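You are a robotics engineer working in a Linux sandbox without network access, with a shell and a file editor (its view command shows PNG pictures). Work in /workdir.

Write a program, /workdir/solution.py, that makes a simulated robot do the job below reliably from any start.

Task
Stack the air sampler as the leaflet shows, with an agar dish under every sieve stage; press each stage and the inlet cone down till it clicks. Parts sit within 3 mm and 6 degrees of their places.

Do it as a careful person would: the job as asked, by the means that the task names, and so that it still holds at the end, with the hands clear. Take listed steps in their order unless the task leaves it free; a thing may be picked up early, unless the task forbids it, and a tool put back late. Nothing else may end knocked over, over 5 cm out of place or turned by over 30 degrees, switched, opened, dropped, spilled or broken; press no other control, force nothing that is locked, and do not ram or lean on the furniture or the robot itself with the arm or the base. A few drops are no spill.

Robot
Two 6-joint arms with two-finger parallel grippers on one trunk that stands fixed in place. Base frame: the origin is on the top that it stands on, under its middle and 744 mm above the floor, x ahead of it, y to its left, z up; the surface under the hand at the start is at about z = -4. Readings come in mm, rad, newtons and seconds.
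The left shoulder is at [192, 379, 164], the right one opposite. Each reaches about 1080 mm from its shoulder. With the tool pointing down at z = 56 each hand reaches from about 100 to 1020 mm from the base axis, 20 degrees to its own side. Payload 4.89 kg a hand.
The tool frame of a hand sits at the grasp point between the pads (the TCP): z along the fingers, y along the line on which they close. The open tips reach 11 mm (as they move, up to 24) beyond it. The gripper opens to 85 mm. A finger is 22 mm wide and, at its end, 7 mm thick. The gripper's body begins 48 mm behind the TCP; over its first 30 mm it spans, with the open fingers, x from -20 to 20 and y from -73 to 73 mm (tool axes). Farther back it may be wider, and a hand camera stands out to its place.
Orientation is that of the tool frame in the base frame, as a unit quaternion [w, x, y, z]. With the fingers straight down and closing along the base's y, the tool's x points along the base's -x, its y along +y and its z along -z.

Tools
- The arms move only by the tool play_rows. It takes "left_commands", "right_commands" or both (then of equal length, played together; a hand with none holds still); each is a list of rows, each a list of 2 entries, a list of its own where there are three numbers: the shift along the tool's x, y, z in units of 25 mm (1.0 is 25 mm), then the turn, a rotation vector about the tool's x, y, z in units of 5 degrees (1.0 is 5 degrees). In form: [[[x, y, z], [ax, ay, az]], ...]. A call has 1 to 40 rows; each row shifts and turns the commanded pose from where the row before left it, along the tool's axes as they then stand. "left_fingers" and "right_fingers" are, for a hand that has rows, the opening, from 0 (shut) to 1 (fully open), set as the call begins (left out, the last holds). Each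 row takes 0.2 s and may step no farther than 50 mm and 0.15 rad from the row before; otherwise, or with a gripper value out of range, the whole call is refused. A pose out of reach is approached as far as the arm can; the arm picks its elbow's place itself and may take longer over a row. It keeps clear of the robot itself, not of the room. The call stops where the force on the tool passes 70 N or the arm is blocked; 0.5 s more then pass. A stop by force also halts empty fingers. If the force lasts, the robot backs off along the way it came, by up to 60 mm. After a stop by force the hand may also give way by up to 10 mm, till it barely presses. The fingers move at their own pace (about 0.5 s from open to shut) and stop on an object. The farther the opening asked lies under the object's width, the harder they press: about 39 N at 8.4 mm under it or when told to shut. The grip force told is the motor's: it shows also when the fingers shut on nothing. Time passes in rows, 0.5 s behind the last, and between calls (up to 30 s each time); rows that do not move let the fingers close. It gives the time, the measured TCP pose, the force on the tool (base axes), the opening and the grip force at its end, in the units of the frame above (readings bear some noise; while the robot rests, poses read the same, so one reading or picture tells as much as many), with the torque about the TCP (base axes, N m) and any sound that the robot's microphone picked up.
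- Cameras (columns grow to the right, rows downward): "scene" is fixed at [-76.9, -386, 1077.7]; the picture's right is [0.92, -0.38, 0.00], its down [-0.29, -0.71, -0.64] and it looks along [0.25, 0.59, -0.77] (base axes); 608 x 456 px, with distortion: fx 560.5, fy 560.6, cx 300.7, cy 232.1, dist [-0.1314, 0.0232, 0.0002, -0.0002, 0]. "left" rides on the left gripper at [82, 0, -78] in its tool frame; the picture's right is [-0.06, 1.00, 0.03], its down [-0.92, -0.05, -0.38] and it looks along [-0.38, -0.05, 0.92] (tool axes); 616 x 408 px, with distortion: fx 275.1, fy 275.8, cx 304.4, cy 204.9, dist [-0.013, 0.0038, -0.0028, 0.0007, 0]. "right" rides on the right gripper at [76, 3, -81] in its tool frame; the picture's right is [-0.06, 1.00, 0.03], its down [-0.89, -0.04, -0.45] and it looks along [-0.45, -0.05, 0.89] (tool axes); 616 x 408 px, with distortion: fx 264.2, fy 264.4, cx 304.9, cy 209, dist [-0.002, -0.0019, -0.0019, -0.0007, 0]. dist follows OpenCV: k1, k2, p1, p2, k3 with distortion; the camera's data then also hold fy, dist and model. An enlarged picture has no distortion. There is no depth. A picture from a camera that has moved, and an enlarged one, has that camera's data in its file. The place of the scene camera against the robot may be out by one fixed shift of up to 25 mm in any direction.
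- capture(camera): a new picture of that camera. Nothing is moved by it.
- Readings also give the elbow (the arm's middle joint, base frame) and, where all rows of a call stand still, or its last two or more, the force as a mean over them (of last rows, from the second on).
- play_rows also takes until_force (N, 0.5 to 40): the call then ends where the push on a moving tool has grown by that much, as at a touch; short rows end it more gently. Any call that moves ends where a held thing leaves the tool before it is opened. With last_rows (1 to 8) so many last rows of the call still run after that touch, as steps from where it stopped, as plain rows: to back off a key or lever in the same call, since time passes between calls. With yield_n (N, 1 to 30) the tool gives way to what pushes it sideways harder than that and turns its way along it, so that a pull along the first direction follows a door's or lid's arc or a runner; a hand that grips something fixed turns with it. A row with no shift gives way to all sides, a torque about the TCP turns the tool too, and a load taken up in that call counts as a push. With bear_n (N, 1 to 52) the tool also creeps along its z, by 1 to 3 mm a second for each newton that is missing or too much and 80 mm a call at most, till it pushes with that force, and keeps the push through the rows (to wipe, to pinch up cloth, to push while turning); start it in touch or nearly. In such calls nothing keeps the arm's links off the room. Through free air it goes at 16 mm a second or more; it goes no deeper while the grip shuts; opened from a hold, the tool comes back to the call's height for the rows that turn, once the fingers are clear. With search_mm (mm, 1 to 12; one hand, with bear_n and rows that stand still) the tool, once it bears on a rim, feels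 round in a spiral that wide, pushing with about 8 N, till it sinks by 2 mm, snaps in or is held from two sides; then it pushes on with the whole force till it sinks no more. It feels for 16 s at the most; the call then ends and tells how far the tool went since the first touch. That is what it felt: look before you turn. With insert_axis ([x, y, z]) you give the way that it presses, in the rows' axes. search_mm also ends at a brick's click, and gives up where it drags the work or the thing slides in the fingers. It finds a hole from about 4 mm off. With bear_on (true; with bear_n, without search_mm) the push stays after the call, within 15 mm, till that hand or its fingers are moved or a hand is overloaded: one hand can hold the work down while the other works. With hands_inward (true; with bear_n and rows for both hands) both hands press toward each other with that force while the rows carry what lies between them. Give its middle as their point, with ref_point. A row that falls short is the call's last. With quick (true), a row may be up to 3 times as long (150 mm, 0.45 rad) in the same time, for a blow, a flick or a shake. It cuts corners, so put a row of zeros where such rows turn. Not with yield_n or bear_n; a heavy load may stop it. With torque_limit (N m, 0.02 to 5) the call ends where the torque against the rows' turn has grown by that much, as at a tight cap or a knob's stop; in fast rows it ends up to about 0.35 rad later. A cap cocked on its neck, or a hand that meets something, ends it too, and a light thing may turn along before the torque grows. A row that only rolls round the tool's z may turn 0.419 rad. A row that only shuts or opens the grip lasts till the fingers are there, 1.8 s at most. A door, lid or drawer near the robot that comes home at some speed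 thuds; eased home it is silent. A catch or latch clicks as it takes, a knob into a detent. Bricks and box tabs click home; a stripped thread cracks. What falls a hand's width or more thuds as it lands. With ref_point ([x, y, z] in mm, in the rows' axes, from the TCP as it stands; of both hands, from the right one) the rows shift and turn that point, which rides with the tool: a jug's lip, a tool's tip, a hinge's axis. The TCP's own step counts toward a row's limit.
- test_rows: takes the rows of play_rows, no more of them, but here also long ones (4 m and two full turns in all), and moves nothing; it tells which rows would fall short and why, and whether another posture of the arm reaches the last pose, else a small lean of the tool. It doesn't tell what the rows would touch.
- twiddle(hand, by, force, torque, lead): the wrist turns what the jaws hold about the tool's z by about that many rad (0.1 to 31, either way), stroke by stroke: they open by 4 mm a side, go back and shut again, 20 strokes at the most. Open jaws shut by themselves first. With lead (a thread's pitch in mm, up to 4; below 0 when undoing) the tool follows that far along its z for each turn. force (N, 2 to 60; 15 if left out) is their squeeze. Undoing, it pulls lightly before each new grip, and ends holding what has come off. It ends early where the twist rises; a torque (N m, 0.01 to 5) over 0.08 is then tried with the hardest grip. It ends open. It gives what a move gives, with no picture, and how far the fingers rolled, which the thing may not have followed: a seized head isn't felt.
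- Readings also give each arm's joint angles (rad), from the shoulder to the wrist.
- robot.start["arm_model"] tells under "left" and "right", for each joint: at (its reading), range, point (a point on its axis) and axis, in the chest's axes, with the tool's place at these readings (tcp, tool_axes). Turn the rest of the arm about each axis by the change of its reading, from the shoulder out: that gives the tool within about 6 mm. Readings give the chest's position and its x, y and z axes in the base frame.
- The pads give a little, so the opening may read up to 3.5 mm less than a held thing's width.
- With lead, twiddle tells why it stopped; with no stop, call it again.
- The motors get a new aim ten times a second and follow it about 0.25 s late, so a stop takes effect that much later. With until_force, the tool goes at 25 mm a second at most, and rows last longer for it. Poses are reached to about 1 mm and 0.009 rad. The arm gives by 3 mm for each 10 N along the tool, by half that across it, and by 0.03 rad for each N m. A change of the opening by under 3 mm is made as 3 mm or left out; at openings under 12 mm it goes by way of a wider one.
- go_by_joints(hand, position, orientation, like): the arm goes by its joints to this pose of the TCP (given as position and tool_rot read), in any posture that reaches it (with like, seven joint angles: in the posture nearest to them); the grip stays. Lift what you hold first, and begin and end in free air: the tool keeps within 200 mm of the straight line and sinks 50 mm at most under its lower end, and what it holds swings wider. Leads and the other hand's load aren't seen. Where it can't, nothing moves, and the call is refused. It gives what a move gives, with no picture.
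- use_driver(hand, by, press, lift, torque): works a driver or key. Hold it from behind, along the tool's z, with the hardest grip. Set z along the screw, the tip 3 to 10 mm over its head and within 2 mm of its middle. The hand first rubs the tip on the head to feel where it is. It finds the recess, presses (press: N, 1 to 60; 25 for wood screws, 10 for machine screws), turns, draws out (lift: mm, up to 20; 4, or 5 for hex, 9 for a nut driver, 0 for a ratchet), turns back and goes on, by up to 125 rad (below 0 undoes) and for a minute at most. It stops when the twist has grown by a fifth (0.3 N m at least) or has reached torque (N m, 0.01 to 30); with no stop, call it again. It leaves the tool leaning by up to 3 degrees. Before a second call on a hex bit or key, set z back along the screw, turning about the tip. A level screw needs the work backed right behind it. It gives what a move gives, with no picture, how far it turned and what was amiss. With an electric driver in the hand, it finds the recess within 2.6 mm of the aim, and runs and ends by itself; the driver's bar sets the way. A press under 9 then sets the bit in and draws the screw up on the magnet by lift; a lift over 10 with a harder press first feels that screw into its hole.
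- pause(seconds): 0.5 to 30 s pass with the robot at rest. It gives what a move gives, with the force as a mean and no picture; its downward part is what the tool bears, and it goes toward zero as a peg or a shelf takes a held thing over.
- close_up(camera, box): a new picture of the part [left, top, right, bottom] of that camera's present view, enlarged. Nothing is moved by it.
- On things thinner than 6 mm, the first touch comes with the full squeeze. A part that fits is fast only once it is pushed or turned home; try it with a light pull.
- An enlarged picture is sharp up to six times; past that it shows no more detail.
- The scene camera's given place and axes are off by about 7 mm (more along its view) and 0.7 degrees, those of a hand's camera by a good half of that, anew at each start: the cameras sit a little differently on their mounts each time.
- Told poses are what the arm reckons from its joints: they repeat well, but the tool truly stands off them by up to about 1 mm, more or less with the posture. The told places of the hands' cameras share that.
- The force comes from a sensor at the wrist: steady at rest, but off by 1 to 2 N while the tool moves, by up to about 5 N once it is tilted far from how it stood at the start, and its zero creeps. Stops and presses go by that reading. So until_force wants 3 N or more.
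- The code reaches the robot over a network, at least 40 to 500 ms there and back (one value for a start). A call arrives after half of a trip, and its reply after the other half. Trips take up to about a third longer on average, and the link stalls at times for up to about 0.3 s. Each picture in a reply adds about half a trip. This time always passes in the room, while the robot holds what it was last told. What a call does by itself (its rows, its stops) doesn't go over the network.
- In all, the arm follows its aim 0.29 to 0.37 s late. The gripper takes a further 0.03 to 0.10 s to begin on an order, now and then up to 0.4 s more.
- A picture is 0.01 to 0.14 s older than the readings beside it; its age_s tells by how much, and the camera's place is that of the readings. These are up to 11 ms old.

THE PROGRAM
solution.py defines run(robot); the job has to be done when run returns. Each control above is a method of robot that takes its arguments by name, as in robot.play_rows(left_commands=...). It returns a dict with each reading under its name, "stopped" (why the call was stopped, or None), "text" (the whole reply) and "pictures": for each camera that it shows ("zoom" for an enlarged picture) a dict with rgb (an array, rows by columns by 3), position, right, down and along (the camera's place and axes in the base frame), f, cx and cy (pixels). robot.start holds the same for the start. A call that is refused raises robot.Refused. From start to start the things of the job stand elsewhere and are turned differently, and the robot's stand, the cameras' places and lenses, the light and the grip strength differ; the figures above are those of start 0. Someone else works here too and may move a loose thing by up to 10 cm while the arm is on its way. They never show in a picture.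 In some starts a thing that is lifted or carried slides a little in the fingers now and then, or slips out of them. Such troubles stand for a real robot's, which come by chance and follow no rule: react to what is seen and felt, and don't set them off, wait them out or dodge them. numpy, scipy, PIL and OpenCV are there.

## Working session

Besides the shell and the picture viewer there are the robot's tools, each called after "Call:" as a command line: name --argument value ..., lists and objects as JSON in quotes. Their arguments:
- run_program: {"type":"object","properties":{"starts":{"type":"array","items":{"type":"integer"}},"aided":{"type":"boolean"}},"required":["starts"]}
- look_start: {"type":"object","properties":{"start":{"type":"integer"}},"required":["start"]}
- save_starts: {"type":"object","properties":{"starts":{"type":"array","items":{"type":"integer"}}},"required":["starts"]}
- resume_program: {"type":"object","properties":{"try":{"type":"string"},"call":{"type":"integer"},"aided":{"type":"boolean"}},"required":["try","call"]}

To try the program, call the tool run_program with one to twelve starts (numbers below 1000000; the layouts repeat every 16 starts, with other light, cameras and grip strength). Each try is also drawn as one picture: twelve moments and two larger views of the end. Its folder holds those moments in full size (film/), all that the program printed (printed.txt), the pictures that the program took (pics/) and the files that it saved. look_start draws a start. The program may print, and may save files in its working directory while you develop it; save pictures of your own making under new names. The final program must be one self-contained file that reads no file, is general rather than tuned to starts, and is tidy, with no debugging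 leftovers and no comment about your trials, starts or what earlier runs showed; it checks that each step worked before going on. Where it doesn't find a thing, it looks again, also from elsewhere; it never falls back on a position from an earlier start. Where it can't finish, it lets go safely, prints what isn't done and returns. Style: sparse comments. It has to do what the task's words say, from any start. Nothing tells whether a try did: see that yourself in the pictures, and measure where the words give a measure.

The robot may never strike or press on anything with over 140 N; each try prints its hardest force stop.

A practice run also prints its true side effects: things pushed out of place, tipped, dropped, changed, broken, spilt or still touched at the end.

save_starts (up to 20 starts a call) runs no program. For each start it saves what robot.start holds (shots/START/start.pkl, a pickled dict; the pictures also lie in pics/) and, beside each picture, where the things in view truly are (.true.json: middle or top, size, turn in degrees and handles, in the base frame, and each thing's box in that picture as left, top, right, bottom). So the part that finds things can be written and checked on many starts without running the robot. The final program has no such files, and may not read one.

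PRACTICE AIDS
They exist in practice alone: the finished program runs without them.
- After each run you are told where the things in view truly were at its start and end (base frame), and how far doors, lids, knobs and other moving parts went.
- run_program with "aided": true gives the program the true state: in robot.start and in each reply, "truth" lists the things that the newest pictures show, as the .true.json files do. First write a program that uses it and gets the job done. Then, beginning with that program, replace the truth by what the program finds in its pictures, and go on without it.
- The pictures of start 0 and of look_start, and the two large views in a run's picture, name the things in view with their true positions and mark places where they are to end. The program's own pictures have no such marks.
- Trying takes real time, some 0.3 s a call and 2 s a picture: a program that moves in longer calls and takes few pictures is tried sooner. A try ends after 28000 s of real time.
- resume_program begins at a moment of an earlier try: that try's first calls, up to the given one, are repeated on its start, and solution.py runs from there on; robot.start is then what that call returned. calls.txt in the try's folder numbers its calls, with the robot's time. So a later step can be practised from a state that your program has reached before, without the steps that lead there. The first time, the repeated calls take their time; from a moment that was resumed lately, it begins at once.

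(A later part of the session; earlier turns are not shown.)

```bash
cd /workdir && cat src/c_see.py
```

```text
@dataclass(frozen=True)
class Kind:
    """Nominal shape of a round thing. Its plainest circle has the radius `edge` and the height `face`."""
    name: str
    radius: float
    height: float
    face: float
    edge: float
    rim: float


DISH = Kind("dish", 19.5, 12.5, 8.0, 18.0, 19.0)
STAGE = Kind("stage", 29.0, 24.5, 24.5, 25.1, 23.0)
CONE = Kind("cone", 29.0, 55.0, 55.0, 10.4, 11.4)
PUMP = Kind("pump", 100.0, 62.0, 57.5, 4.95, 23.0)
PITCH, RECESS, TRAY = 20.0, 4.5, 4.0
GRIP_HEIGHT, PLAY, PAD_GIVE, LIFT = 5.0, 15.0, 0.5, 42.0
# Hues of the stages in the leaflet's order, from the finest sieve (6) up to the coarsest (1).
HUES = {"purple": 266, "blue": 220, "green": 140, "yellow": 42, "orange": 21, "red": 3}


@dataclass(eq=False)
class Thing:
    kind: Kind
    foot: np.ndarray
    score: float = 0.0
    sure: bool = True
    hue: float = 0.0
    name: str = ""
    upturned: bool = False


def hue_gap(a, b):
    return abs((np.subtract.outer(a, b) + 180) % 360 - 180)


def level_grid(centre, half, step, yaw=0.0):
    ticks = np.arange(-half, half + step / 2, step)
    return centre + ticks[None, :, None] * heading(yaw) + ticks[:, None, None] * heading(yaw + np.pi / 2)


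def polar_grid(centre, radii, count):
    return centre + np.asarray(radii)[:, None, None] * heading(np.arange(count) * 2 * np.pi / count)


def roundness(colours, inside, radii, faint):
    """For each pixel, how fully edges follow a circle round it, at the best of these radii in pixels."""
    slope = cv2.Scharr(colours, -1, 1, 0) / 32 + 1j * cv2.Scharr(colours, -1, 0, 1) / 32
    lines = inside * (slope ** 2).sum(-1) / ((abs(slope) ** 2).sum(-1) + faint ** 2)
    ticks = np.arange(-int(max(radii)) - 2, int(max(radii)) + 3)
    offset = ticks + 1j * ticks[:, None]
    best = np.zeros(inside.shape)
    for radius in radii:
        ring = np.maximum(0, 1 - abs(abs(offset) - radius))
        ring = ring / ring.sum() * np.exp(2j * np.angle(offset))
        best = np.maximum(best, cv2.filter2D(lines.real, -1, ring.real) + cv2.filter2D(lines.imag, -1, ring.imag))
    return best


def appraise(view, kind, centre):
    """How well (0 to 1) the colours round a centre suit a kind, and the hue of a stage's band."""
    colours = view.sample(polar_grid(centre, np.arange(34), 24))[0] + 10
    light = np.log(colours.mean(-1))
    tint = np.log(colours) - light[..., None]
    hue = 0.0
    if kind is DISH:
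        red = tint[..., 0] - tint[..., 1]
        merit = np.median(red[4:15].mean(0) - red[22:26].min(0)) / 0.22
    elif kind is STAGE:
        band = colours[23:31] / np.median(colours[:15], (0, 1))
        vivid = np.ptp(band, axis=-1)
        mix = unit((band * vivid[..., None] ** 3).sum((0, 1)))
        hue = cv2.cvtColor(mix.astype(np.float32)[None, None], cv2.COLOR_RGB2HSV)[0, 0, 0]
        upright = min(np.median(vivid.max(0)) / 0.08, 2 - norm(tint[:15]).mean() / 0.25)
        coloured_all_over = np.percentile(norm(tint[8:23]), 70, 1).min() > 0.16
        merit = max(upright, 0.95 * coloured_all_over)
    else:
        edge = round(kind.edge)
        hole = np.percentile(light[edge + 1:edge + 9].max(0) - light[:edge - 2].mean(0), 10)
        merit = min(hole / 0.5, 2 - norm(tint[12:] - np.median(tint[12:], (0, 1))).mean() / 0.05)
    return np.clip(merit, 0, 1), hue


def upside_down(view, kind, centre, size):
    """From below, a dish is pale; a stage shows its band's colour in place of bare metal, and another edge."""
    ring = np.log(view.sample(polar_grid(centre, [0.78 * kind.edge], 48))[0][0] + 10)
    if kind is DISH:
        return np.percentile(ring[:, 0] - ring[:, 1], 90) < 0.45
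    return kind is STAGE and abs(size - 1) > 0.06 and np.median(norm(ring - ring.mean(1, keepdims=True))) > 0.16


def spot(view, kind, level, step=1.5):
    """Things of a kind that seem to stand at this level."""
    grid = level_grid(np.r_[view.place[:2], level + kind.face], 1.15 * (view.place[2] - level - kind.face), step)
    flat, sizes = view.sample(grid), np.linspace(0.87, 1.08, 5) / step
    rounds = roundness(*flat, sizes * kind.edge, 4.0)
    if kind is PUMP:
        rounds *= np.minimum(1, 2 * roundness(*flat, sizes * (kind.rim - 1.5), 4.0))
    things = []
    for peak in zip(*np.nonzero((rounds == ndimage.maximum_filter(rounds, 15)) & (rounds > 0.5))):
        window = tuple(slice(max(0, i - 2), i + 3) for i in peak)
        weights = np.maximum(0, rounds[window] - 0.8 * rounds[peak])
        centre = np.tensordot(weights, grid[window]) / weights.sum()
        merit, hue = appraise(view, kind, centre)
        from_above = unit(view.place - centre)[2] > np.cos(0.5)
        things.append(Thing(kind, centre - kind.face * UP, rounds[peak] * merit, from_above, hue, kind.name))
    return [thing for thing in things if thing.score > 0.5]


def spot_twice(pair, kind, level):
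    """Things that both views of a pair show at about this level."""
    first, second = (spot(view, kind, level) for view in pair)
    return [replace(a, score=(a.score + b.score) / 2 - 0.01 * parallax)
            for a in first for b in second if (parallax := norm(a.foot - b.foot)) < 5]


def distinct(things):
    """The best sighting at each place, best first."""
    kept = []
    for thing in sorted(things, key=lambda thing: -0.2 * thing.sure - thing.score):
        if all(norm((thing.foot - other.foot)[:2]) > 28 for other in kept):
            kept.append(thing)
    return kept


def relief(pair, step=1.5):
    """Points of all that stands up from the table, from the parallax between two views."""
    first, second = pair
    baseline = second.place - first.place
    grid = level_grid(first.place * [1, 1, 0], 620, step, np.arctan2(baseline[1], baseline[0]))
    (a, inside_a), (b, inside_b) = first.sample(grid), second.sample(grid)
    matcher = cv2.StereoSGBM_create(-8, 96, 7, 600, 2400, 1, 31, 15, 150, 1)
    shift = matcher.compute(a.astype(np.uint8), b.astype(np.uint8)) / 16
    texture = ndimage.uniform_filter(abs(cv2.Scharr(a.mean(-1), -1, 1, 0)) / 32, 3)
    row, column = np.nonzero((shift > 3) & (texture > 3) & ndimage.binary_erosion(inside_a & inside_b, iterations=5))
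    share = shift[row, column, None] / (shift[row, column, None] + norm(baseline) / step)
    points = grid[row, column] * (1 - share) + first.place * share
    points = points[~(first.hidden(points) | second.hidden(points))]
    cells, counts = np.unique(np.round(points, -1), axis=0, return_counts=True)
    cells = cells[counts >= 6]
    return cells[cKDTree(cells).query_ball_point(cells, 25, return_length=True) >= 4]


def whole_board(points, near):
    """The full rectangle of the largest steep plane near a place, since blank margins show no parallax."""
    points = points[norm(points - near) < 520]
    if len(points) < 100:
        return np.empty((0, 3))
    a, b, c = np.random.default_rng(0).choice(points, (3, 3000))
    normals = unit(np.cross(b - a, c - a))
    planes = (abs((points - p) @ n) < 12 for p, n in zip(a, normals) if norm(n[:2]) > 0.8)
    board = points[max(planes, key=np.sum, default=points[:, 2] > np.inf)]
    if len(board) < 80:
        return np.empty((0, 3))
    labels = fcluster(linkage(board[:, :2]), 45, "distance")
    board = board[labels == np.bincount(labels).argmax()]
    normal = np.linalg.eigh(np.cov(board.T))[1][:, 0]
    level = unit(np.cross(UP, normal))
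    basis = np.array([level, np.cross(normal, level)])
    flat = (board - board.mean(0)) @ basis.T
    (left, bottom), (right, top) = np.percentile(flat, (0.5, 99.5), 0) + [[-15, -15], [15, 25]]
    return board.mean(0) + np.mgrid[left:right:45j, bottom:top:28j].reshape(2, -1).T @ basis


def bare_table(view, grid, samples):
    """Where a level grid is plain, and of one piece and colour with most of the sample points."""
    colours, inside = view.sample(grid)
    tint = unit(colours + 10)
    plain = inside & ~view.hidden(grid)
    plain &= ndimage.gaussian_gradient_magnitude(np.log(colours[..., 0] + 10), 1) < 0.025
    if (plain & samples).any():
        plain &= norm(tint - np.median(tint[plain & samples], 0)) < 0.05
    return ndimage.binary_propagation(plain & samples, mask=plain)


def straight_edges(view, centre, radius):
    """Points along straight edges, such as a tray's rim, that pass close by a round thing."""
    lines, strengths = [], []
    for yaw in np.arange(72) * np.pi / 72:
        grid = level_grid(centre, radius + 22, 1.0, yaw)
        colours, inside = view.sample(grid)
        clear = inside & (norm(grid - centre) > 1.15 * radius + 2)
        clear = clear[2:] & clear[:-2]
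        steps = np.clip(np.log((colours[2:] + 10) / (colours[:-2] + 10)), -0.15, 0.15) * clear[..., None]
        strengths.append(norm(steps.sum(1)) / np.maximum(clear.sum(1), 30))
        lines.append(grid[1:-1, ::4])
    return np.array(lines)[np.array(strengths) > max(0.16, 0.9 * np.max(strengths))].reshape(-1, 3)


def centre_rings(view, guess, inner, outer, channels=np.eye(3)):
    """The point near the guess round which the edges between two radii are most concentric."""
    def blur(shift, step):
        rings = view.sample(polar_grid(guess + [*shift, 0], np.arange(inner, outer, step / 2), 120))[0]
        change = norm((rings[2:] - rings[:-2]) @ channels)
        return -(change / (change + 6)).mean(1).var()

    shift = min(np.mgrid[-3:3:13j, -3:3:13j].reshape(2, -1).T, key=lambda shift: blur(shift, 0.8))
    options = {"initial_simplex": shift + 0.25 * np.eye(3, 2), "xatol": 0.01, "fatol": 1}
    return guess + [*minimize(blur, shift, (0.4,), "Nelder-Mead", options=options).x, 0]


def roundest(view, kind, guess, slack, step=0.5):
    """Rough centre of the kind's edge circle near the guess."""
    grid = level_grid(guess, 1.2 * kind.edge + slack, step)
    colours, inside = view.sample(grid)
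    radii = np.arange(0.86, 1.12, 0.02) * kind.edge / step
    rounds = roundness(cv2.GaussianBlur(colours, (0, 0), 0.7), inside, radii, 3.0) * (norm(grid - guess) < slack)
    if rounds.max() < 0.5:
        raise Retry(f"the {kind.name} is not where it was")
    return grid[np.unravel_index(rounds.argmax(), rounds.shape)]


def trace(view, kind, guess, slack):
    """Exact centre and relative size of the edge circle of a thing that is seen from above."""
    channels = [[1.0], [-1.0], [0.0]] if kind is DISH else np.eye(3)
    inner, outer = kind.edge * np.array((0.85, 1.35) if kind is CONE else (0.7, 1.15))
    centre = centre_rings(view, roundest(view, kind, guess, slack), inner, outer, channels)
    if appraise(view, kind, centre)[0] < 0.2:
        raise Retry(f"something else is where the {kind.name} was")
    sizes = np.arange(0.8, 1.15, 0.001)
    profile = view.sample(polar_grid(centre, sizes * kind.edge, 120))[0].mean(1)
    if kind is DISH:
        signal = profile[:, 1] - profile[:, 0]
    elif kind is STAGE:
        signal = norm(np.cross(profile, unit(profile[0])))
    else:
        signal = profile.sum(1)
    rise = ndimage.gaussian_filter1d(signal, 12, order=1)
    first = np.argmax(rise >= 0.5 * rise.max())
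    return centre, sizes[first + rise[first:first + 40].argmax()]
```

```bash
cd /workdir && cat src/d_job.py
```

```text
class Bench:
    """What is known of the bench, and how to look and move about in it."""

    def __init__(self, robot):
        readings = dict(robot.start)
        self.arms = [Arm(robot, side, readings) for side in ("left", "right")]
        self.cloud = self.scenery = np.empty((0, 3))
        self.snags = np.empty((0, 3))
        self.loose, self.stack = [], []
        self.builder = None
        self.scale = 1.0
        self.turns = cycle((-1.2, 0.5, -0.5, 1.2, 0.0))

    def nearest_arms(self, point):
        return sorted(self.arms, key=lambda arm: arm.distance(point))

    def other(self, arm):
        return next(each for each in self.arms if each is not arm)

    def obstacles(self, without=None):
        points = [self.scenery, [-1000 * UP]]
        for thing in self.loose + self.stack:
            if thing is not without and all(thing is not arm.load for arm in self.arms):
                kind = thing.kind
                shoulder = PITCH if kind is CONE else kind.height - RECESS
                rings = [(r, shoulder) for r in np.arange(kind.radius, 15, -14)] + [(kind.rim, kind.height)]
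                points += [polar_grid(thing.foot + self.scale * z * UP, [self.scale * r], 36)[0] for r, z in rings]
        return cKDTree(np.concatenate(points))

    @staticmethod
    def gaps(arm, path, obstacles, opening=None):
        centres, radii = arm.spheres(np.array(path), opening or arm.width)
        over_trays = np.where(radii > 20, centres[..., 2] - 12, np.inf)
        return np.minimum(obstacles.query(centres, distance_upper_bound=120)[0], over_trays) - radii

    def route(self, arm, goal):
        """Stops of the lowest clear way to a pose, or None."""
        obstacles = self.obstacles()
        at_ends = self.gaps(arm, [arm.tool, goal], obstacles).min(0)
        heights = np.arange(min(arm.tool[2], goal[2]) + 20, HIGH + 60, 50)
        ways = [[goal]] + [arm.detour(goal, z, radius) for z in heights for radius in (0, 340)]
        for margin, stops in product((15, 4, -4), ways):
            clear = self.gaps(arm, arm.path(stops, 10, 0.1), obstacles) >= np.minimum(margin, at_ends - 4)
            if clear.all() and arm.reaches(stops):
                return stops
        return None

    def go(self, arm, goal):
        stops = self.route(arm, goal)
        if not stops:
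            raise Retry("there is no clear way")
        arm.move(*stops)

    def try_go(self, arm, goal, margin=10.0):
        stops = self.gaps(arm, [goal], self.obstacles()).min() > margin and self.route(arm, goal)
        if stops:
            arm.move(*stops)
        return bool(stops)

    def make_room(self, arm):
        other = self.other(arm)
        for swing in (1.0, 0.5, 0.0) if self.stack else (0.0,):
            if norm((other.tool - other.rest(swing))[:3]) < 20 or self.try_go(other, other.rest(swing)):
                return

    def overlook(self, point, turn):
        """Two views, side by side, from high above a point; None if no arm gets there."""
        for arm in self.nearest_arms(point):
            self.make_room(arm)
            for swing, twist in product((0, 0.35, -0.35, 0.7), (turn, 0, -turn) if turn else (0,)):
                bearing = arm.bearing(point) + arm.inward * swing
                post = arm.base + np.clip(arm.distance(point), 290, 650) * heading(bearing)
                middle = arm.camera_over(at_height(pose(post, bearing + arm.inward * twist, 0.15), HIGH))
                pair = [self.wide_view(arm) for y in (-28, 28) if self.try_go(arm, shifted(middle, [0, y, 0]), 25)]
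                if len(pair) == 2:
                    return pair
        return None

    def wide_view(self, arm):
        view = arm.capture()
        for each in self.arms:
            centres, radii = each.spheres(each.tool[None], each.width)
            view.robot_spheres += zip(centres[0], radii)
        return view

    def add_relief(self, pair):
        if pair:
            points = relief(pair)
            self.cloud = np.r_[self.cloud, points[np.minimum(*(arm.distance(points) for arm in self.arms)) > 120]]

    def map_scenery(self, things):
        """Take in the leaflet, and whatever else stands round the pump and its parts."""
        pump = things[0].foot
        self.add_relief(self.overlook(pump, -1.5))
        leaflet = whole_board(self.cloud, pump)
        if len(leaflet):
            self.add_relief(self.overlook(0.8 * leaflet.mean(0) + 0.2 * pump, 0.0))
            leaflet = whole_board(self.cloud, pump)
        rest = self.cloud[cKDTree(leaflet).query(self.cloud)[0] > 20]
        for thing in things:
            rest = rest[norm((rest - thing.foot)[:, :2]) > thing.kind.radius + 18]
        solid = cKDTree(rest).query_ball_point(rest, 40, return_length=True) >= 30
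        self.scenery = np.r_[leaflet, rest[solid]]

    def search(self, wanted, first, then=(), levels=(0.0,), plausible=lambda thing: True):
        """Look at the first places, then at others, till the wanted number of each kind is clearly seen."""
        around = [arm.base + reach * heading(arm.inward * swing) for arm in self.nearest_arms(first[0])
                  for reach, swing in ((380, 0.9), (380, -0.9), (600, 0))]
        places, checked, seen, best = [*first, *then, *around], [], [], []
        for look in range(len(places) + 10):
            pumps = [thing.foot for thing in self.stack + best if thing.kind is PUMP and thing.sure]
            if pumps and look >= len(first):
                places = [place for place in places if norm((place - pumps[0])[:2]) < 520]
            leads = [thing for thing in best if not thing.sure and look >= len(first)]
            leads = [thing for thing in leads if norm(thing.foot - leads[0].foot) < 250]
            if look >= len(first) and not leads and (len(best) == sum(wanted.values()) or not places):
                break
            point = np.mean([thing.foot for thing in leads], 0) if leads else places.pop(0)
            pair = self.overlook(point, 0.0 if look < len(first) else next(self.turns))
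            checked += [lead for lead in leads if len(leads) == 1 or all(view.shows(lead.foot) for view in pair or ())]
            seen = [thing for thing in seen if thing not in checked]
            if not self.stack:
                self.add_relief(pair)
            for thing in (t for kind in wanted for level in levels if pair for t in spot_twice(pair, kind, level)):
                second_look = any(norm((thing.foot - lead.foot)[:2]) < 30 for lead in checked)
                thing.sure = thing.score > 0.72 and (thing.sure or second_look)
                if plausible(thing) and (thing.sure or not second_look):
                    seen.append(thing)
            seen = distinct(seen)
            best = [thing for kind, count in wanted.items() for thing in [t for t in seen if t.kind is kind][:count]]
        return [thing for thing in best if thing.score > 0.72]

    def bare_place(self, part, suitable):
        """A free, flat and suitable place near a part and the pump, well within the builder's reach."""
        pump = self.stack[0].foot
        middle = np.r_[(part.foot + pump)[:2] / 2, pump[2]]
        grid = level_grid(middle, 300, 2.0)
        bare = np.zeros(grid.shape[:2], bool)
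        apart = cKDTree(self.obstacles(part).data[:, :2]).query(grid[..., :2])[0]
        reach = self.builder.distance(grid)
        untried = (reach > 285) & (reach < 800) & (apart < 170)
        for turn in (0.0, next(self.turns)):
            for view in self.overlook(middle, turn) or ():
                bare |= bare_table(view, grid, abs(norm(grid - pump) - 1.2 * PUMP.radius) < 15)
            room = 2.0 * ndimage.distance_transform_edt(np.pad(bare, 1))[1:-1, 1:-1]
            spare = np.minimum(room - 4, apart - 22) - part.kind.radius
            cost = norm(grid - middle) - 12 * np.minimum(spare, 12)
            cost -= 2 * sum(np.minimum(arm.distance(grid), 300) for arm in self.arms)
            while (free := untried & (spare >= 0)).any():
                place = grid[free][cost[free].argmin()]
                if suitable(place):
                    return place
                untried &= norm(grid - place) > 40
        raise Retry("there is no free place")

    def width(self, part):
        return 2 * self.scale * part.kind.radius

    def grasp_pose(self, part, foot, yaw, tilt):
        tips = foot + max(GRIP_HEIGHT, 2.5 + 11 * abs(np.sin(tilt))) * UP - 9 * np.sin(tilt) * heading(yaw)
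        return shifted(pose(tips, yaw, tilt), [0, 0, -tip_reach(self.width(part))])

    def approach(self, arm, part, foot, tilts=(0.0,), swing=0.0):
        """Poses to look at and to grip a part standing at `foot`; None if the arm has none.

        With `swing`, there is also room to change the hand's lean by that much.
        """
        obstacles, options = self.obstacles(part), []
        opening = self.width(part) + PLAY
        snags = cKDTree(self.snags[norm(self.snags - foot) < 80, :2])
        for tilt, yaw in product(tilts, np.arange(24) * np.pi / 12):
            grasp = self.grasp_pose(part, foot, yaw, tilt)
            hover = raised(grasp, part.kind.height + 25)
            look = arm.camera_over(pose(hover[:3], yaw, tilt + swing / 2))
            stops = [look, hover, grasp, self.grasp_pose(part, foot, yaw, tilt + swing)]
            sweep = np.concatenate([np.linspace(a, b, 7) for a, b in zip(stops, stops[1:])])
            gaps = self.gaps(arm, sweep, obstacles, opening).min(0)
            roll = abs(arm.roll(sweep)).max()
            if roll < 2.8 and gaps.min() > (6 if swing else -3):
                tight = np.r_[20 - gaps, 20 - arm.gaps_to(self.other(arm), sweep, opening),
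                              14 - snags.query(fingertips(grasp, opening)[:, :2])[0]]
                options.append((norm(np.maximum(0, tight)) + 3 * roll + 20 * abs(tilt), stops))
        for _, (look, hover, *lowest) in sorted(options, key=lambda option: option[0]):
            nearer = lowest - np.r_[5 * heading(arm.bearing(hover)) + 5 * UP, 0, 0]
            if any(arm.reaches([*way, hover, *nearer]) for way in ([look], arm.detour(look, 250, 340))):
                return Poses(look, lowest[0])
        return None

    def measure(self, arm, thing, slack=14.0):
        """Where the foot of a thing under the camera is; one that looks too large stands on something."""
        kind, face = thing.kind, self.scale * thing.kind.face * UP
        view = arm.zoom(thing.foot + face, 38 + slack)
        centre, size = trace(view, kind, thing.foot + face, slack)
        thing.hue = appraise(view, kind, centre)[1]
        thing.upturned = upside_down(view, kind, centre, size / self.scale)
        by_size = view.place + (centre - view.place) * self.scale / size
        return (by_size if by_size[2] > centre[2] + 8 and not thing.upturned else centre) - face, view

    def calibrate(self, arm, thing, height_doubt):
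        """Learn how the hand's camera sits from views of one thing; return the thing's relative size."""
        self.make_room(arm)
        guess, sights = thing.foot + self.scale * thing.kind.face * UP, []
        aside = 55 if thing.kind is PUMP else 0
        for turn, height, shift in ((0, 170, -aside), (0, 170, aside), (-2.2, 120, 0), (-1.1, 70, 0),
                                    (0, 70, 0), (1.1, 70, 0), (2.0, 120, 0)):
            yaw = arm.bearing(guess) + arm.inward * turn
            tool = arm.camera_over(pose(guess + height * UP + shift * heading(yaw + np.pi / 2), yaw))
            if self.try_go(arm, tool):
                view = arm.zoom(guess, 50)
                centre, size = trace(view, thing.kind, guess, 22)
                sights.append((view, (centre - view.place) @ view.axes / size))
        if len(sights) < 4:
            raise Retry("too few views to calibrate the camera")

        def misses(p):
            arm.correction[:] = p[:6]
            across = [np.cross(p[6:] - view.place, unit(view.axes @ ray)) for view, ray in sights]
            sizes = np.array([norm(p[6:] - view.place) / norm(ray) for view, ray in sights])
            return np.r_[np.ravel(across) / 0.2, (sizes - sizes.mean()) / 0.004,
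                         p[:3] / [2.5, 2.5, 6], p[3:6] / 0.007, (p[8] - guess[2]) / height_doubt]

        fit = least_squares(misses, np.r_[np.zeros(6), guess], x_scale="jac").x
        if abs(misses(fit)).max() > 10:
            arm.correction[:] = 0
            raise Retry("the calibration views disagree")
        arm.calibrated = True
        size = np.median([norm(fit[6:] - view.place) / norm(ray) for view, ray in sights])
        thing.foot = fit[6:] - size * thing.kind.face * UP
        return size


class Job(Bench):
    def __init__(self, robot):
        super().__init__(robot)
        self.steps = [step for colour in HUES for step in ((DISH, "dish"), (STAGE, colour))] + [(CONE, "cone")]
        self.hues = dict(HUES)
        self.rim_height = None
        self.last_grasp = None
        self.sizes, self.tried = [], []
        self.unsure = False
        self.stack_lost = False

    @property
    def to_do(self):
        return self.steps[max(0, len(self.stack) - 1):]

    def run(self):
        self.persist(self.prepare, 3)
        while self.to_do:
            self.persist(self.add_next, 12)

    def persist(self, step, attempts):
        for _ in range(attempts):
            try:
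                for arm in self.arms:
                    self.let_go(arm)
                return step()
            except Retry as trouble:
                print(f"Trouble: {trouble}.")
                self.unsure = True
        raise GiveUp("a step keeps failing")

    def prepare(self):
        self.loose, self.stack, self.unsure = [], [], False
        self.survey()
        self.gauge()

    def survey(self):
        for arm in self.arms:
            arm.move(at_height(arm.tool, HIGH))
        for arm in sorted(self.arms, key=lambda arm: -arm.inward * arm.bearing(arm.tool)):
            arm.move(arm.rest(0.0))
        wanted = Counter([PUMP] + [kind for kind, _ in self.steps])
        found = self.search(wanted, [arm.base + [290, 0, 0] for arm in self.arms])
        if not found or found[0].kind is not PUMP:
            raise Retry("the pump is not to be seen")
        stages = self.name_stages(found, 45)
        if len(stages) < len(HUES) or any(hue_gap(stage.hue, HUES[stage.name]) > 30 for stage in stages):
            raise Retry("not all stages are to be seen")
        self.hues = {stage.name: stage.hue for stage in stages}
        self.map_scenery(found)
        self.stack, self.loose = found[:1], found[1:]
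        self.builder = self.nearest_arms(found[0].foot)[0]

    def name_stages(self, things, doubt):
        """Share out the colours still to be stacked; a stage that matches none gets one that is left over."""
        stages = [thing for thing in things if thing.kind is STAGE]
        colours = [name for kind, name in self.to_do if kind is STAGE]
        gaps = hue_gap([stage.hue for stage in stages], [self.hues[name] for name in colours])
< truncated lines 292-309 >
...elf.rim_height - seen[2]
        for part in self.loose:
            part.foot[2] = pump.foot[2] + TRAY

    def find_parts(self, kind):
        """Find the loose parts of a kind anew: on the table, on the pump or on the stack."""
        pump = self.stack[0]
        others = [part for part in self.loose if part.kind is not kind]
        spans = {pump.foot[2] + TRAY: (60, np.inf), pump.foot[2] + 0.8 * PUMP.height: (30, PUMP.radius),
                 self.rim_height: (0, 35)}

        def plausible(thing):
            near, far = spans[min(spans, key=lambda level: abs(level - thing.foot[2]))]
            taken = any(norm(thing.foot - other.foot) < 22 for other in others)
            return near <= norm((thing.foot - pump.foot)[:2]) < far and not taken

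        count = sum(each is kind for each, _ in self.to_do)
        known = [part.foot for part in self.loose if part.kind is kind] or [pump.foot]
        found = self.search({kind: count}, [np.median(known, 0)], [pump.foot], spans, plausible)
        self.name_stages(found, 13)
        self.loose, self.unsure = others + found, False

    def find_stack(self):
        top = self.stack[-1]
        found = self.search({top.kind: 1}, [top.foot], [], [top.foot[2]], lambda t: norm(t.foot - top.foot) < 130)
        if not found:
            if top.kind is DISH:
                self.stack.pop()
            raise Retry("the top of the stack is not to be seen")
        self.shift_stack(found[0].foot)
        self.stack_lost = False

    def let_go(self, arm):
        """Put back what the hand still holds, and lift the hand clear."""
        if arm.load and arm.read("grasp_force") > 6 and arm.width > 8:
            self.set_down(arm, self.last_grasp)
        arm.load = None
        if self.unsure and arm.tool[2] < HIGH - 60:
            arm.back_off()

    def shift_stack(self, axis):
        for thing in self.stack:
            thing.foot = np.r_[axis[:2], thing.foot[2]]

    def stack_poses(self, part):
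        poses = self.approach(self.builder, part, self.stack[-1].foot + self.scale * self.stack[-1].kind.height * UP)
        if poses is None:
            raise Retry("the stack is out of reach")
        return poses

    def on_stack(self, part):
        return norm((part.foot - self.stack[-1].foot)[:2]) < 35

    def tries(self, part):
        """How often taking this part from where it lies has come to nothing."""
        return sum(norm((part.foot - place)[:2]) < 25 for place in self.tried)

    def add_next(self):
        arm, (kind, name) = self.builder, self.to_do[0]
        if self.stack_lost:
            self.find_stack()
        if self.unsure:
            self.find_parts(kind)
        choice = sorted((part for part in self.loose if part.name == name),
                        key=lambda part: (not self.on_stack(part), self.tries(part), abs(arm.distance(part.foot) - 400)))
        if not choice:
            raise Retry(f"no {name} is to be seen")
        self.make_room(arm)
        part = choice[0]
        if not (self.on_stack(part) and self.finish(part)):
            part, poses = self.choose(choice)
            grasp = self.take_aim(arm, part, poses)
            if part.upturned:
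                self.turn_over(part)
                raise Retry(f"a {kind.name} lay upside down")
            if kind is STAGE and hue_gap(part.hue, self.hues[name]) > hue_gap(part.hue, [*self.hues.values()]).min() + 7:
                raise Retry(f"this stage is not the {name} one")
            self.put_on(part, self.pick(arm, part, grasp))
            if not self.finish(part):
                raise Retry(f"the {kind.name} is not home")
            self.tried.pop()
        self.loose.remove(part)
        self.stack.append(part)

    def choose(self, parts):
        """One of the parts, and the builder's poses for it. One that it cannot take from above is moved first."""
        for part in parts:
            poses = (self.tries(part) < 2 or self.on_stack(part)) and self.approach(self.builder, part, part.foot)
            if poses:
                return part, poses
        return parts[0], self.relocate(parts[0])

    def relocate(self, part, **manner):
        """Move a part, by either arm, to where the builder can take it in this manner; return its poses there."""
        place = self.bare_place(part, lambda place: self.approach(self.builder, part, place, **manner))
        for arm in self.nearest_arms(part.foot):
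            self.make_room(arm)
            for tilts in ((0.0,), (0.3, -0.3), (0.55, -0.5), (0.8,)):
                poses = self.approach(arm, part, part.foot, tilts)
                there = poses and self.approach(arm, part, place, [poses.grasp[4]])
                if there:
                    if not arm.calibrated:
                        marks = [thing for thing in (*self.loose, self.stack[-1]) if thing.kind is not CONE]
                        mark = min(marks, key=lambda mark: abs(arm.distance(mark.foot) - 400))
                        self.calibrate(arm, replace(mark), 1.5)
                    self.pick(arm, part, self.take_aim(arm, part, poses))
                    self.set_down(arm, there.grasp)
                    self.tried.pop()
                    part.foot = place
                    self.make_room(self.builder)
                    poses = self.approach(self.builder, part, place, **manner)
                    if poses:
                        return poses
        raise Retry(f"the {part.name} is out of reach")

    def turn_over(self, part, lean=1.1):
        """Right a part in two quarter turns about the fingers' closing line; in between it stands on its edge."""
        arm, width = self.builder, self.width(part)
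        poses = self.relocate(part, tilts=[lean], swing=-np.pi / 2)
        hold = self.pick(arm, part, self.take_aim(arm, part, poses))
        middle = hold + self.scale * part.kind.height / 2 * UP @ axes(arm.tool)

        def quarter_turn():
            self.go(arm, pose(arm.tool[:3], arm.tool[3], lean - np.pi / 2))
            arm.feel(at_height(arm.tool, part.foot[2] + 12))
            arm.fingers(width + 7)
            arm.load = None

        quarter_turn()
        on_edge = pose(shifted(arm.tool, middle)[:3], arm.tool[3], lean)
        arm.move(shifted(on_edge, [0, 0, 8 - tip_reach(width)]))
        self.grip(arm, part)
        arm.move(raised(arm.tool, 18), stride=12)
        quarter_turn()
        arm.fingers(width + PLAY)
        self.tried.pop()

    def pick(self, arm, part, grasp):
        """Take a part and lift it; return where its foot is in the tool's frame."""
        kind, awry = part.kind, self.tries(part) > 2
        self.snags = np.r_[self.snags, fingertips(grasp, arm.width)]
        if not awry and not part.upturned:
            face = part.foot + self.scale * kind.face * UP
            roundest(arm.zoom(face, 40), kind, face, 6)
        self.straddle(arm, part, grasp, 0.55 * min(kind.height, STAGE.height) + 5 * awry)
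        grasp = self.grip(arm, part, 8.0 if awry else 1.8)
        arm.move(raised(grasp, LIFT), stride=12)
        self.snags = self.snags[norm(self.snags - part.foot) > 80]
        return (part.foot - grasp[:3]) @ axes(grasp) * [1, 0, 1]

    def grip(self, arm, part, excess=8.0):
        """Close the fingers on a part and try it with a light pull; return the pose in which they closed."""
        width = self.width(part)
        arm.fingers(width - (5 if part.kind is DISH else 9))
        grasp = arm.tool
        if not arm.grips(width, excess):
            arm.fingers(width + PLAY)
            raise Retry(f"the {part.kind.name} is not gripped squarely")
        if arm.feel(raised(grasp, 8)):
            if self.on_stack(part) and arm.grips(width):
                self.shift_stack(part.foot)
            arm.fingers(width + PLAY)
            raise Retry(f"the {part.kind.name} does not come up freely")
        if not self.on_stack(part):
            self.last_grasp = grasp
        arm.load = part
        return grasp

    def take_aim(self, arm, part, poses):
        """See just where a part is and what lies round it, and come down over it; return the pose to grip it."""
        self.tried.append(part.foot)
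        arm.fingers(self.width(part) + PLAY)
        self.go(arm, poses.look)
        part.foot, view = self.measure(arm, part)
        edges = straight_edges(view, part.foot + 10 * UP, self.scale * part.kind.radius)
        if len(edges) and abs(poses.grasp[4]) < 1:
            self.snags = np.r_[self.snags, edges]
            poses = self.approach(arm, part, part.foot, [poses.grasp[4]]) or poses
        grasp = self.grasp_pose(part, part.foot, *poses.grasp[3:])
        self.go(arm, at_height(grasp, arm.tool[2]))
        arm.move(raised(grasp, part.kind.height), stride=15)
        return grasp

    def straddle(self, arm, part, grasp, highest):
        """Lower the open fingers round a part; where they touch what it stands on, learn the height of its foot."""
        touched = arm.feel(grasp if self.on_stack(part) else raised(grasp, -15))
        above = fingertips(arm.tool, arm.width)[:, 2].min() - part.foot[2]
        if touched and above > highest:
            raise Retry("something is in the fingers' way")
        if touched and above < 1.5:
            part.foot[2] += above
            grasp = raised(grasp, above)
        growth = tip_reach(self.width(part)) - tip_reach(arm.width)
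        arm.move(at_height(grasp, max(grasp[2], arm.tool[2] + touched * (growth + 0.5))))

    def carry(self, arm, goal):
        """Take the held part to a pose, keeping it low over the bench as far as that way is clear."""
        low = arm.path([at_height(goal, arm.tool[2])], 10, 0.1)
        clear = np.append(self.gaps(arm, low, self.obstacles()).min(1) > 8, False).argmin()
        if clear > 6 and arm.reaches([low[clear - 4]]):
            arm.move(low[clear - 4])
        self.go(arm, goal)

    def set_down(self, arm, grasp):
        part = arm.load
        self.carry(arm, raised(grasp, LIFT))
        arm.feel(raised(grasp, -4))
        arm.fingers(self.width(part) + PLAY)
        arm.load = None
        arm.move(raised(arm.tool, part.kind.height + 25), stride=15)

    def find_seat(self, part):
        """Go to the stack, and see where the foot of the next part belongs."""
        top = self.stack[-1]
        self.carry(self.builder, self.stack_poses(part).look)
        self.stack_lost = True
        foot, view = self.measure(self.builder, top)
        self.stack_lost = False
        self.shift_stack(self.rim_round(view, foot) if top.kind is DISH else foot)
        return np.r_[top.foot[:2], self.rim_height - self.scale * RECESS]

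    def rim_round(self, view, dish):
        return centre_rings(view, np.r_[dish[:2], self.rim_height], 22.5 * self.scale, 30.5 * self.scale)

    def put_on(self, part, hold):
        """Lower the held part into its seat; it is in when it has sunk to the seat's depth."""
        arm, width = self.builder, self.width(part)
        foot = self.find_seat(part)
        goal = shifted(pose(foot, arm.tool[3]), -hold)
        leeway = 1.2 if part.kind is DISH else 2.5

        def lower(x, y):
            aim = shifted(goal, [x, y, 0])
            arm.settle(raised(aim, 12))
            touched = arm.feel(raised(aim, -4))
            if not arm.grips(width):
                raise Retry(f"the {part.kind.name} slipped from the fingers")
            return touched

        arm.move(at_height(goal, arm.tool[2]), stride=20)
        for attempt, shift in enumerate(((0, 0), (0, 0), (2, 0), (-2, 0), (4, 0), (-4, 0))):
            if attempt == 1 and lower(0, 4):
                # The part may have slid in the fingers: its height on the rim tells by how much.
                goal[2] = arm.tool[2] - self.scale * RECESS
                arm.move(raised(arm.tool, 6))
            if not lower(*shift):
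                break
            if arm.tool[2] > goal[2] + leeway:
                arm.play([STILL] * 7, bear_n=4, yield_n=1)
            if arm.tool[2] < goal[2] + leeway:
                part.foot = foot
                self.sizes.append((arm.width + PAD_GIVE) / (2 * part.kind.radius))
                self.scale = np.median(self.sizes)
                arm.fingers(width + PLAY)
                arm.load = None
                return arm.move(raised(arm.tool, part.kind.height + 12), stride=12)
            arm.move(raised(arm.tool, 8))
        arm.move(raised(goal, 35), stride=12)
        raise Retry(f"the {part.kind.name} does not go into its seat")

    def finish(self, part):
        """Look at a part on top of the stack, press it unless it is a dish, and tell whether it is home."""
        self.go(self.builder, self.stack_poses(part).look)
        part.foot, view = self.measure(self.builder, part)
        if norm((part.foot - self.stack[-1].foot)[:2]) > 3:
            return False
        part.foot[2] = self.rim_height - self.scale * RECESS
        if part.kind is DISH:
            return norm((part.foot - self.rim_round(view, part.foot))[:2]) < 1.7
        return self.press(part)

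    def rim_pose(self, thing, yaw):
        """The pose in which both fingertips rest on the thing's top rim."""
        return pose(thing.foot + (self.scale * thing.kind.height + tip_reach(self.rim_opening(thing))) * UP, yaw)

    def rim_opening(self, thing):
        return 2 * self.scale * thing.kind.rim - 7

    def feel_rim(self, on_rim, doubt=9.0):
        arm = self.builder
        arm.settle(raised(on_rim, doubt))
        if not arm.feel(raised(on_rim, -doubt)):
            raise Retry("the rim is not felt")
        return arm.tool[2] - tip_reach(arm.width)

    def press(self, part):
        arm = self.builder
        on_rim = self.rim_pose(part, arm.tool[3])
        home = part.foot[2] + self.scale * part.kind.height
        arm.fingers(self.rim_opening(part))
        arm.move(at_height(on_rim, arm.tool[2]))
        height, clicked = self.feel_rim(on_rim, 14), False
        if height < home + 3.5:
            for force in (25, 38, 52):
                clicked = "snap" in str(arm.play([STILL] * 6, bear_n=force).get("heard"))
                if clicked:
                    break
            height = self.feel_rim(on_rim)
        arm.move(raised(on_rim, 30), stride=15)
        if height > home + (2.0 if clicked else 0.5):
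            return False
        self.rim_height = height
        part.foot[2] += height - home
        return True

    def withdraw(self):
        for arm in self.arms:
            try:
                self.let_go(arm)
                self.try_go(arm, at_height(arm.tool, HIGH))
            except Retry as trouble:
                print(f"The {arm.side} hand could not withdraw: {trouble}.")


def run(robot):
    job = Job(robot)
    try:
        job.run()
        print("The sampler is stacked.")
    except (GiveUp, robot.Refused) as reason:
        print(f"Stopped, as {reason}. Not stacked: {', '.join(name for _, name in job.to_do)}.")
    job.withdraw()
```

```bash
cd /workdir && sed -n 288,312p src/d_job.py; cat src/z_dev.py; cat mk.sh lg.sh vp.py; ls runs/025_start206; sh lg.sh 025_start206 "PRINT|!!|SEARCH" 200 | head -60
```

```text
        """Share out the colours still to be stacked; a stage that matches none gets one that is left over."""
        stages = [thing for thing in things if thing.kind is STAGE]
        colours = [name for kind, name in self.to_do if kind is STAGE]
        gaps = hue_gap([stage.hue for stage in stages], [self.hues[name] for name in colours])
        for i, j in zip(*linear_sum_assignment(np.minimum(gaps, doubt) ** 2 + np.arange(len(colours)))):
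            stages[i].name = colours[j]
        return stages

    def gauge(self):
        """Calibrate the builder's camera on the pump, and feel the height of the base's rim."""
        arm, pump = self.builder, self.stack[0]
        self.scale = self.calibrate(arm, pump, 8.0)
        self.sizes = [self.scale]
        seen = pump.foot + self.scale * PUMP.height * UP
        yaw = self.stack_poses(Thing(DISH, seen)).grasp[3]
        on_rim = self.rim_pose(pump, yaw)
        arm.fingers(self.rim_opening(pump))
        self.go(arm, raised(on_rim, 35))
        self.rim_height = self.feel_rim(on_rim, 22)
        arm.move(raised(on_rim, 35))
        arm.correction[:3] += UP @ axes(arm.camera_over(on_rim)) @ arm.lens.told_axes * (self.rim_height - seen[2])
        pump.foot[2] += self.rim_height - seen[2]
        for part in self.loose:
            part.foot[2] = pump.foot[2] + TRAY


import pickle,sys,time,inspect
np.set_printoptions(precision=2,suppress=True,linewidth=200,legacy='1.25')
LOG=open('dev.txt','w',buffering=1); PICS=[]
def log(*a): LOG.write(' '.join(map(str,a))+'\n')
PF=open('pics.pkl','wb')
def keep(w,v):
    PICS.append(0);pickle.dump((w,{**v.__dict__,'rgb':cv2.imencode('.png',v.rgb.astype(np.uint8),[cv2.IMWRITE_PNG_COMPRESSION,1])[1]}),PF);PF.flush()
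def who(): return '<'.join(f.function for f in inspect.stack(0)[2:7] if f.function not in('w','persist','run','_run','add_next','<module>'))
def hook(o,n,after):
    f=getattr(o,n) if o else globals()[n]
    def w(*a,**k):
        try: r=f(*a,**k)
        except Retry as e: log('!!',n,e); raise
        after(r,*a,**k); return r
    setattr(o,n,w) if o else globals().__setitem__(n,w)
hook(Arm,'play',lambda r,a,rows,opening=None,**k: log(f"  {r['time']:.0f}",a.side[0],who(),len(rows),k or'',a.tool,'F',a.read('wrist_force'),'w',a.width,a.read('grasp_force'),(r['stopped']or'')[:200].replace('the force on the tool changed by as much as was asked','touch'),r.get('heard','')))
for n in('capture','zoom'): hook(Arm,n,lambda v,*a: keep(who(),v))
hook(None,'trace',lambda r,v,k,g,s: log('TRACE',len(PICS)-1,k.name,g,r[0],round(r[1],3),np.round(appraise(v,k,r[0]),2)))
hook(None,'spot_twice',lambda r,p,k,l: log(' spot',len(PICS)-2,k.name,[(int(t.foot[0]),int(t.foot[1]),round(float(t.score),2)) for t in r]))
hook(Bench,'search',lambda r,*a: log('SEARCH',[(t.name,int(t.foot[0]),int(t.foot[1]),round(float(t.score),2),int(t.hue)) for t in r]))
hook(Bench,'measure',lambda r,j,a,t: log('MEAS',t.name,r[0],'UPTURNED'*bool(t.upturned)))
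hook(Bench,'bare_place',lambda r,*a: log('BARE',r))
hook(Bench,'approach',lambda r,j,a,p,*x,**k: log('APPR',a.side,p.name,r and r[1]))
hook(Bench,'calibrate',lambda r,j,a,t,d: log('CAL',a.side,round(r,4),a.correction*[1,1,1,100,100,100],t.foot))
hook(Job,'feel_rim',lambda r,j,o,d=0: log('RIM',round(r,2),'over',round(j.builder.tool[2]-o[2],2)))
hook(Job,'rim_round',lambda r,j,v,d: log('ROUND',r,(d-r)[:2]))
hook(Job,'pick',lambda r,j,*a: (log('HOLD',r),setattr(j,'hold',r)))
hook(Job,'straddle',lambda r,j,a,p,g,h: log('FLOOR',p.name,round(p.foot[2],2),round(a.tool[2]-g[2],2)))
hook(None,'whole_board',lambda r,*a: log('BOARD',len(r) and (r.mean(0),r[:,2].max().round(),norm(r[0]-r[-28]).round())))
def reaches(a,stops):
    try: r=a.robot.test_rows(**{f"{a.side}_commands": a.rows(a.path(stops, 120, 0.45))})
    except a.robot.Refused as e: log('  NOREACH',a.side[0],who(),'refused',str(e)[:100]);return False
    if any('short' in k for k in r): log('  NOREACH',a.side[0],who(),len(stops),stops[-1],r['text'].replace('\n',' ')[:260]);return False
    return True
Arm.reaches=reaches
def limit(r,a,*x,**k):
    if r['time']>LIMIT: sys.exit('too long')
LIMIT=3000
hook(Arm,'play',limit)
_run=run
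def run(robot):
    t=time.time()
    try: _run(robot)
    finally:
        log('REAL',time.time()-t)
def held(r,j,p): j.builder.zoom(j.builder.tool[:3]-15*UP,40)
hook(Job,'find_seat',held)
TOLD=set()
def capture(a):
    r=a.robot.capture(camera=a.side)
    T=r.get('truth',[]);T=T.get('things',[]) if isinstance(T,dict) else T
    for t in T:
        if any(k in t['name'] for k in('dish','stage','cone')) and t.get('tilt',0)>2 or 'sampler leaflet' in t['name']:
            k=(t['name'],tuple(t['centre']),t['tilt'])
            if k not in TOLD: TOLD.add(k);log('TRUE',*k)
    v=View(r["pictures"][a.side],a.correction);keep('wide'+who(),v);return v
Arm.capture=capture
print=lambda *a:log('PRINT',*a)
cd /workdir; cat src/a_base.py src/b_arm.py src/c_see.py src/d_job.py > solution.py
for x in "$@"; do cat src/z_$x.py >> solution.py; done
python3 -c "import solution" && wc -l solution.py; rm -f dev.txt pics.pkl
# lg.sh run pattern
grep -E "$2" runs/$1/dev.txt | sed -E "s/\{[^}]*\}//; s/stopped in row//; s/\((left|right) hand\)://; s/; the c.*//; s/ +/ /g" | cut -c1-${3:-150}
import pickle,sys,cv2
from tile import tile
from lp import *
L=lp(sys.argv[1])
ii=[]
for a in sys.argv[4:]:
    ii+=[int(a)] if a.lstrip('-').isdigit() else [i for i,l in enumerate(L) if l[0].startswith(a)]
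ims=[]
for i in ii:
    im=rgb(L[i][1])[:,:,::-1].copy();cv2.putText(im,f'{i} {L[i][0][:22]}',(2,24),0,.9,(0,255,255),2);ims.append(im)
tile(ims,int(sys.argv[2]),'v/a.png',float(sys.argv[3]))
calls.txt
dev.txt
film
film.png
pics
pics.pkl
printed.txt
solution.py
SEARCH [('pump', 373, 94, 0.97, 0), ('dish', 295, -275, 0.97, 0), ('dish', 386, -193, 0.97, 0), ('dish', 197, -285, 0.97, 0), ('dish', 384, -310, 0.96, 0), ('dish', 270, -183, 0.94, 0), ('dish', 205, 
!! pick 3 the held thing left the tool
PRINT Trouble: 3 the held thing left the tool
SEARCH [('stage', 298, 409, 0.98, 130), ('stage', 406, 409, 0.98, 355), ('stage', 391, 321, 0.98, 217), ('stage', 240, 317, 0.97, 260), ('stage', 313, 343, 0.96, 13), ('stage', 225, 383, 0.84, 37)]
!! find_seat 9 the held thing left the tool
PRINT Trouble: 9 the held thing left the tool
SEARCH [('dish', 383, -309, 0.97, 0), ('dish', 294, -275, 0.97, 0), ('dish', 196, -285, 0.97, 0), ('dish', 403, -70, 0.73, 0)]
PRINT Trouble: a dish lay upside down.
SEARCH [('dish', 294, -274, 0.97, 0), ('dish', 383, -309, 0.97, 0), ('dish', 196, -284, 0.97, 0), ('dish', 311, -108, 0.86, 0)]
!! pick the dish is not gripped squarely
PRINT Trouble: the dish is not gripped squarely.
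SEARCH [('dish', 295, -275, 0.97, 0), ('dish', 197, -284, 0.97, 0), ('dish', 383, -309, 0.97, 0), ('dish', 308, -107, 0.78, 0)]
!! pick the stage is not gripped squarely
PRINT Trouble: the stage is not gripped squarely.
SEARCH [('stage', 312, 344, 0.98, 13), ('stage', 407, 410, 0.97, 355), ('stage', 225, 383, 0.79, 37)]
!! straddle something is in the fingers' way
!! pick something is in the fingers' way
PRINT Trouble: something is in the fingers' way.
SEARCH [('dish', 196, -285, 0.97, 0), ('dish', 311, -107, 0.79, 0)]
!! pick the dish is not gripped squarely
PRINT Trouble: the dish is not gripped squarely.
SEARCH []
PRINT Trouble: no dish is to be seen.
SEARCH []
PRINT Trouble: no dish is to be seen.
SEARCH []
PRINT Trouble: no dish is to be seen.
SEARCH []
PRINT Trouble: no dish is to be seen.
SEARCH []
PRINT Trouble: no dish is to be seen.
SEARCH []
PRINT Trouble: no dish is to be seen.
SEARCH []
PRINT Trouble: no dish is to be seen.
SEARCH []
PRINT Trouble: no dish is to be seen.
SEARCH []
PRINT Trouble: no dish is to be seen.
SEARCH []
PRINT Trouble: no dish is to be seen.
SEARCH []
PRINT Trouble: no dish is to be seen.
PRINT Stopped, as a step keeps failing. Not stacked: dish, red, cone.
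```

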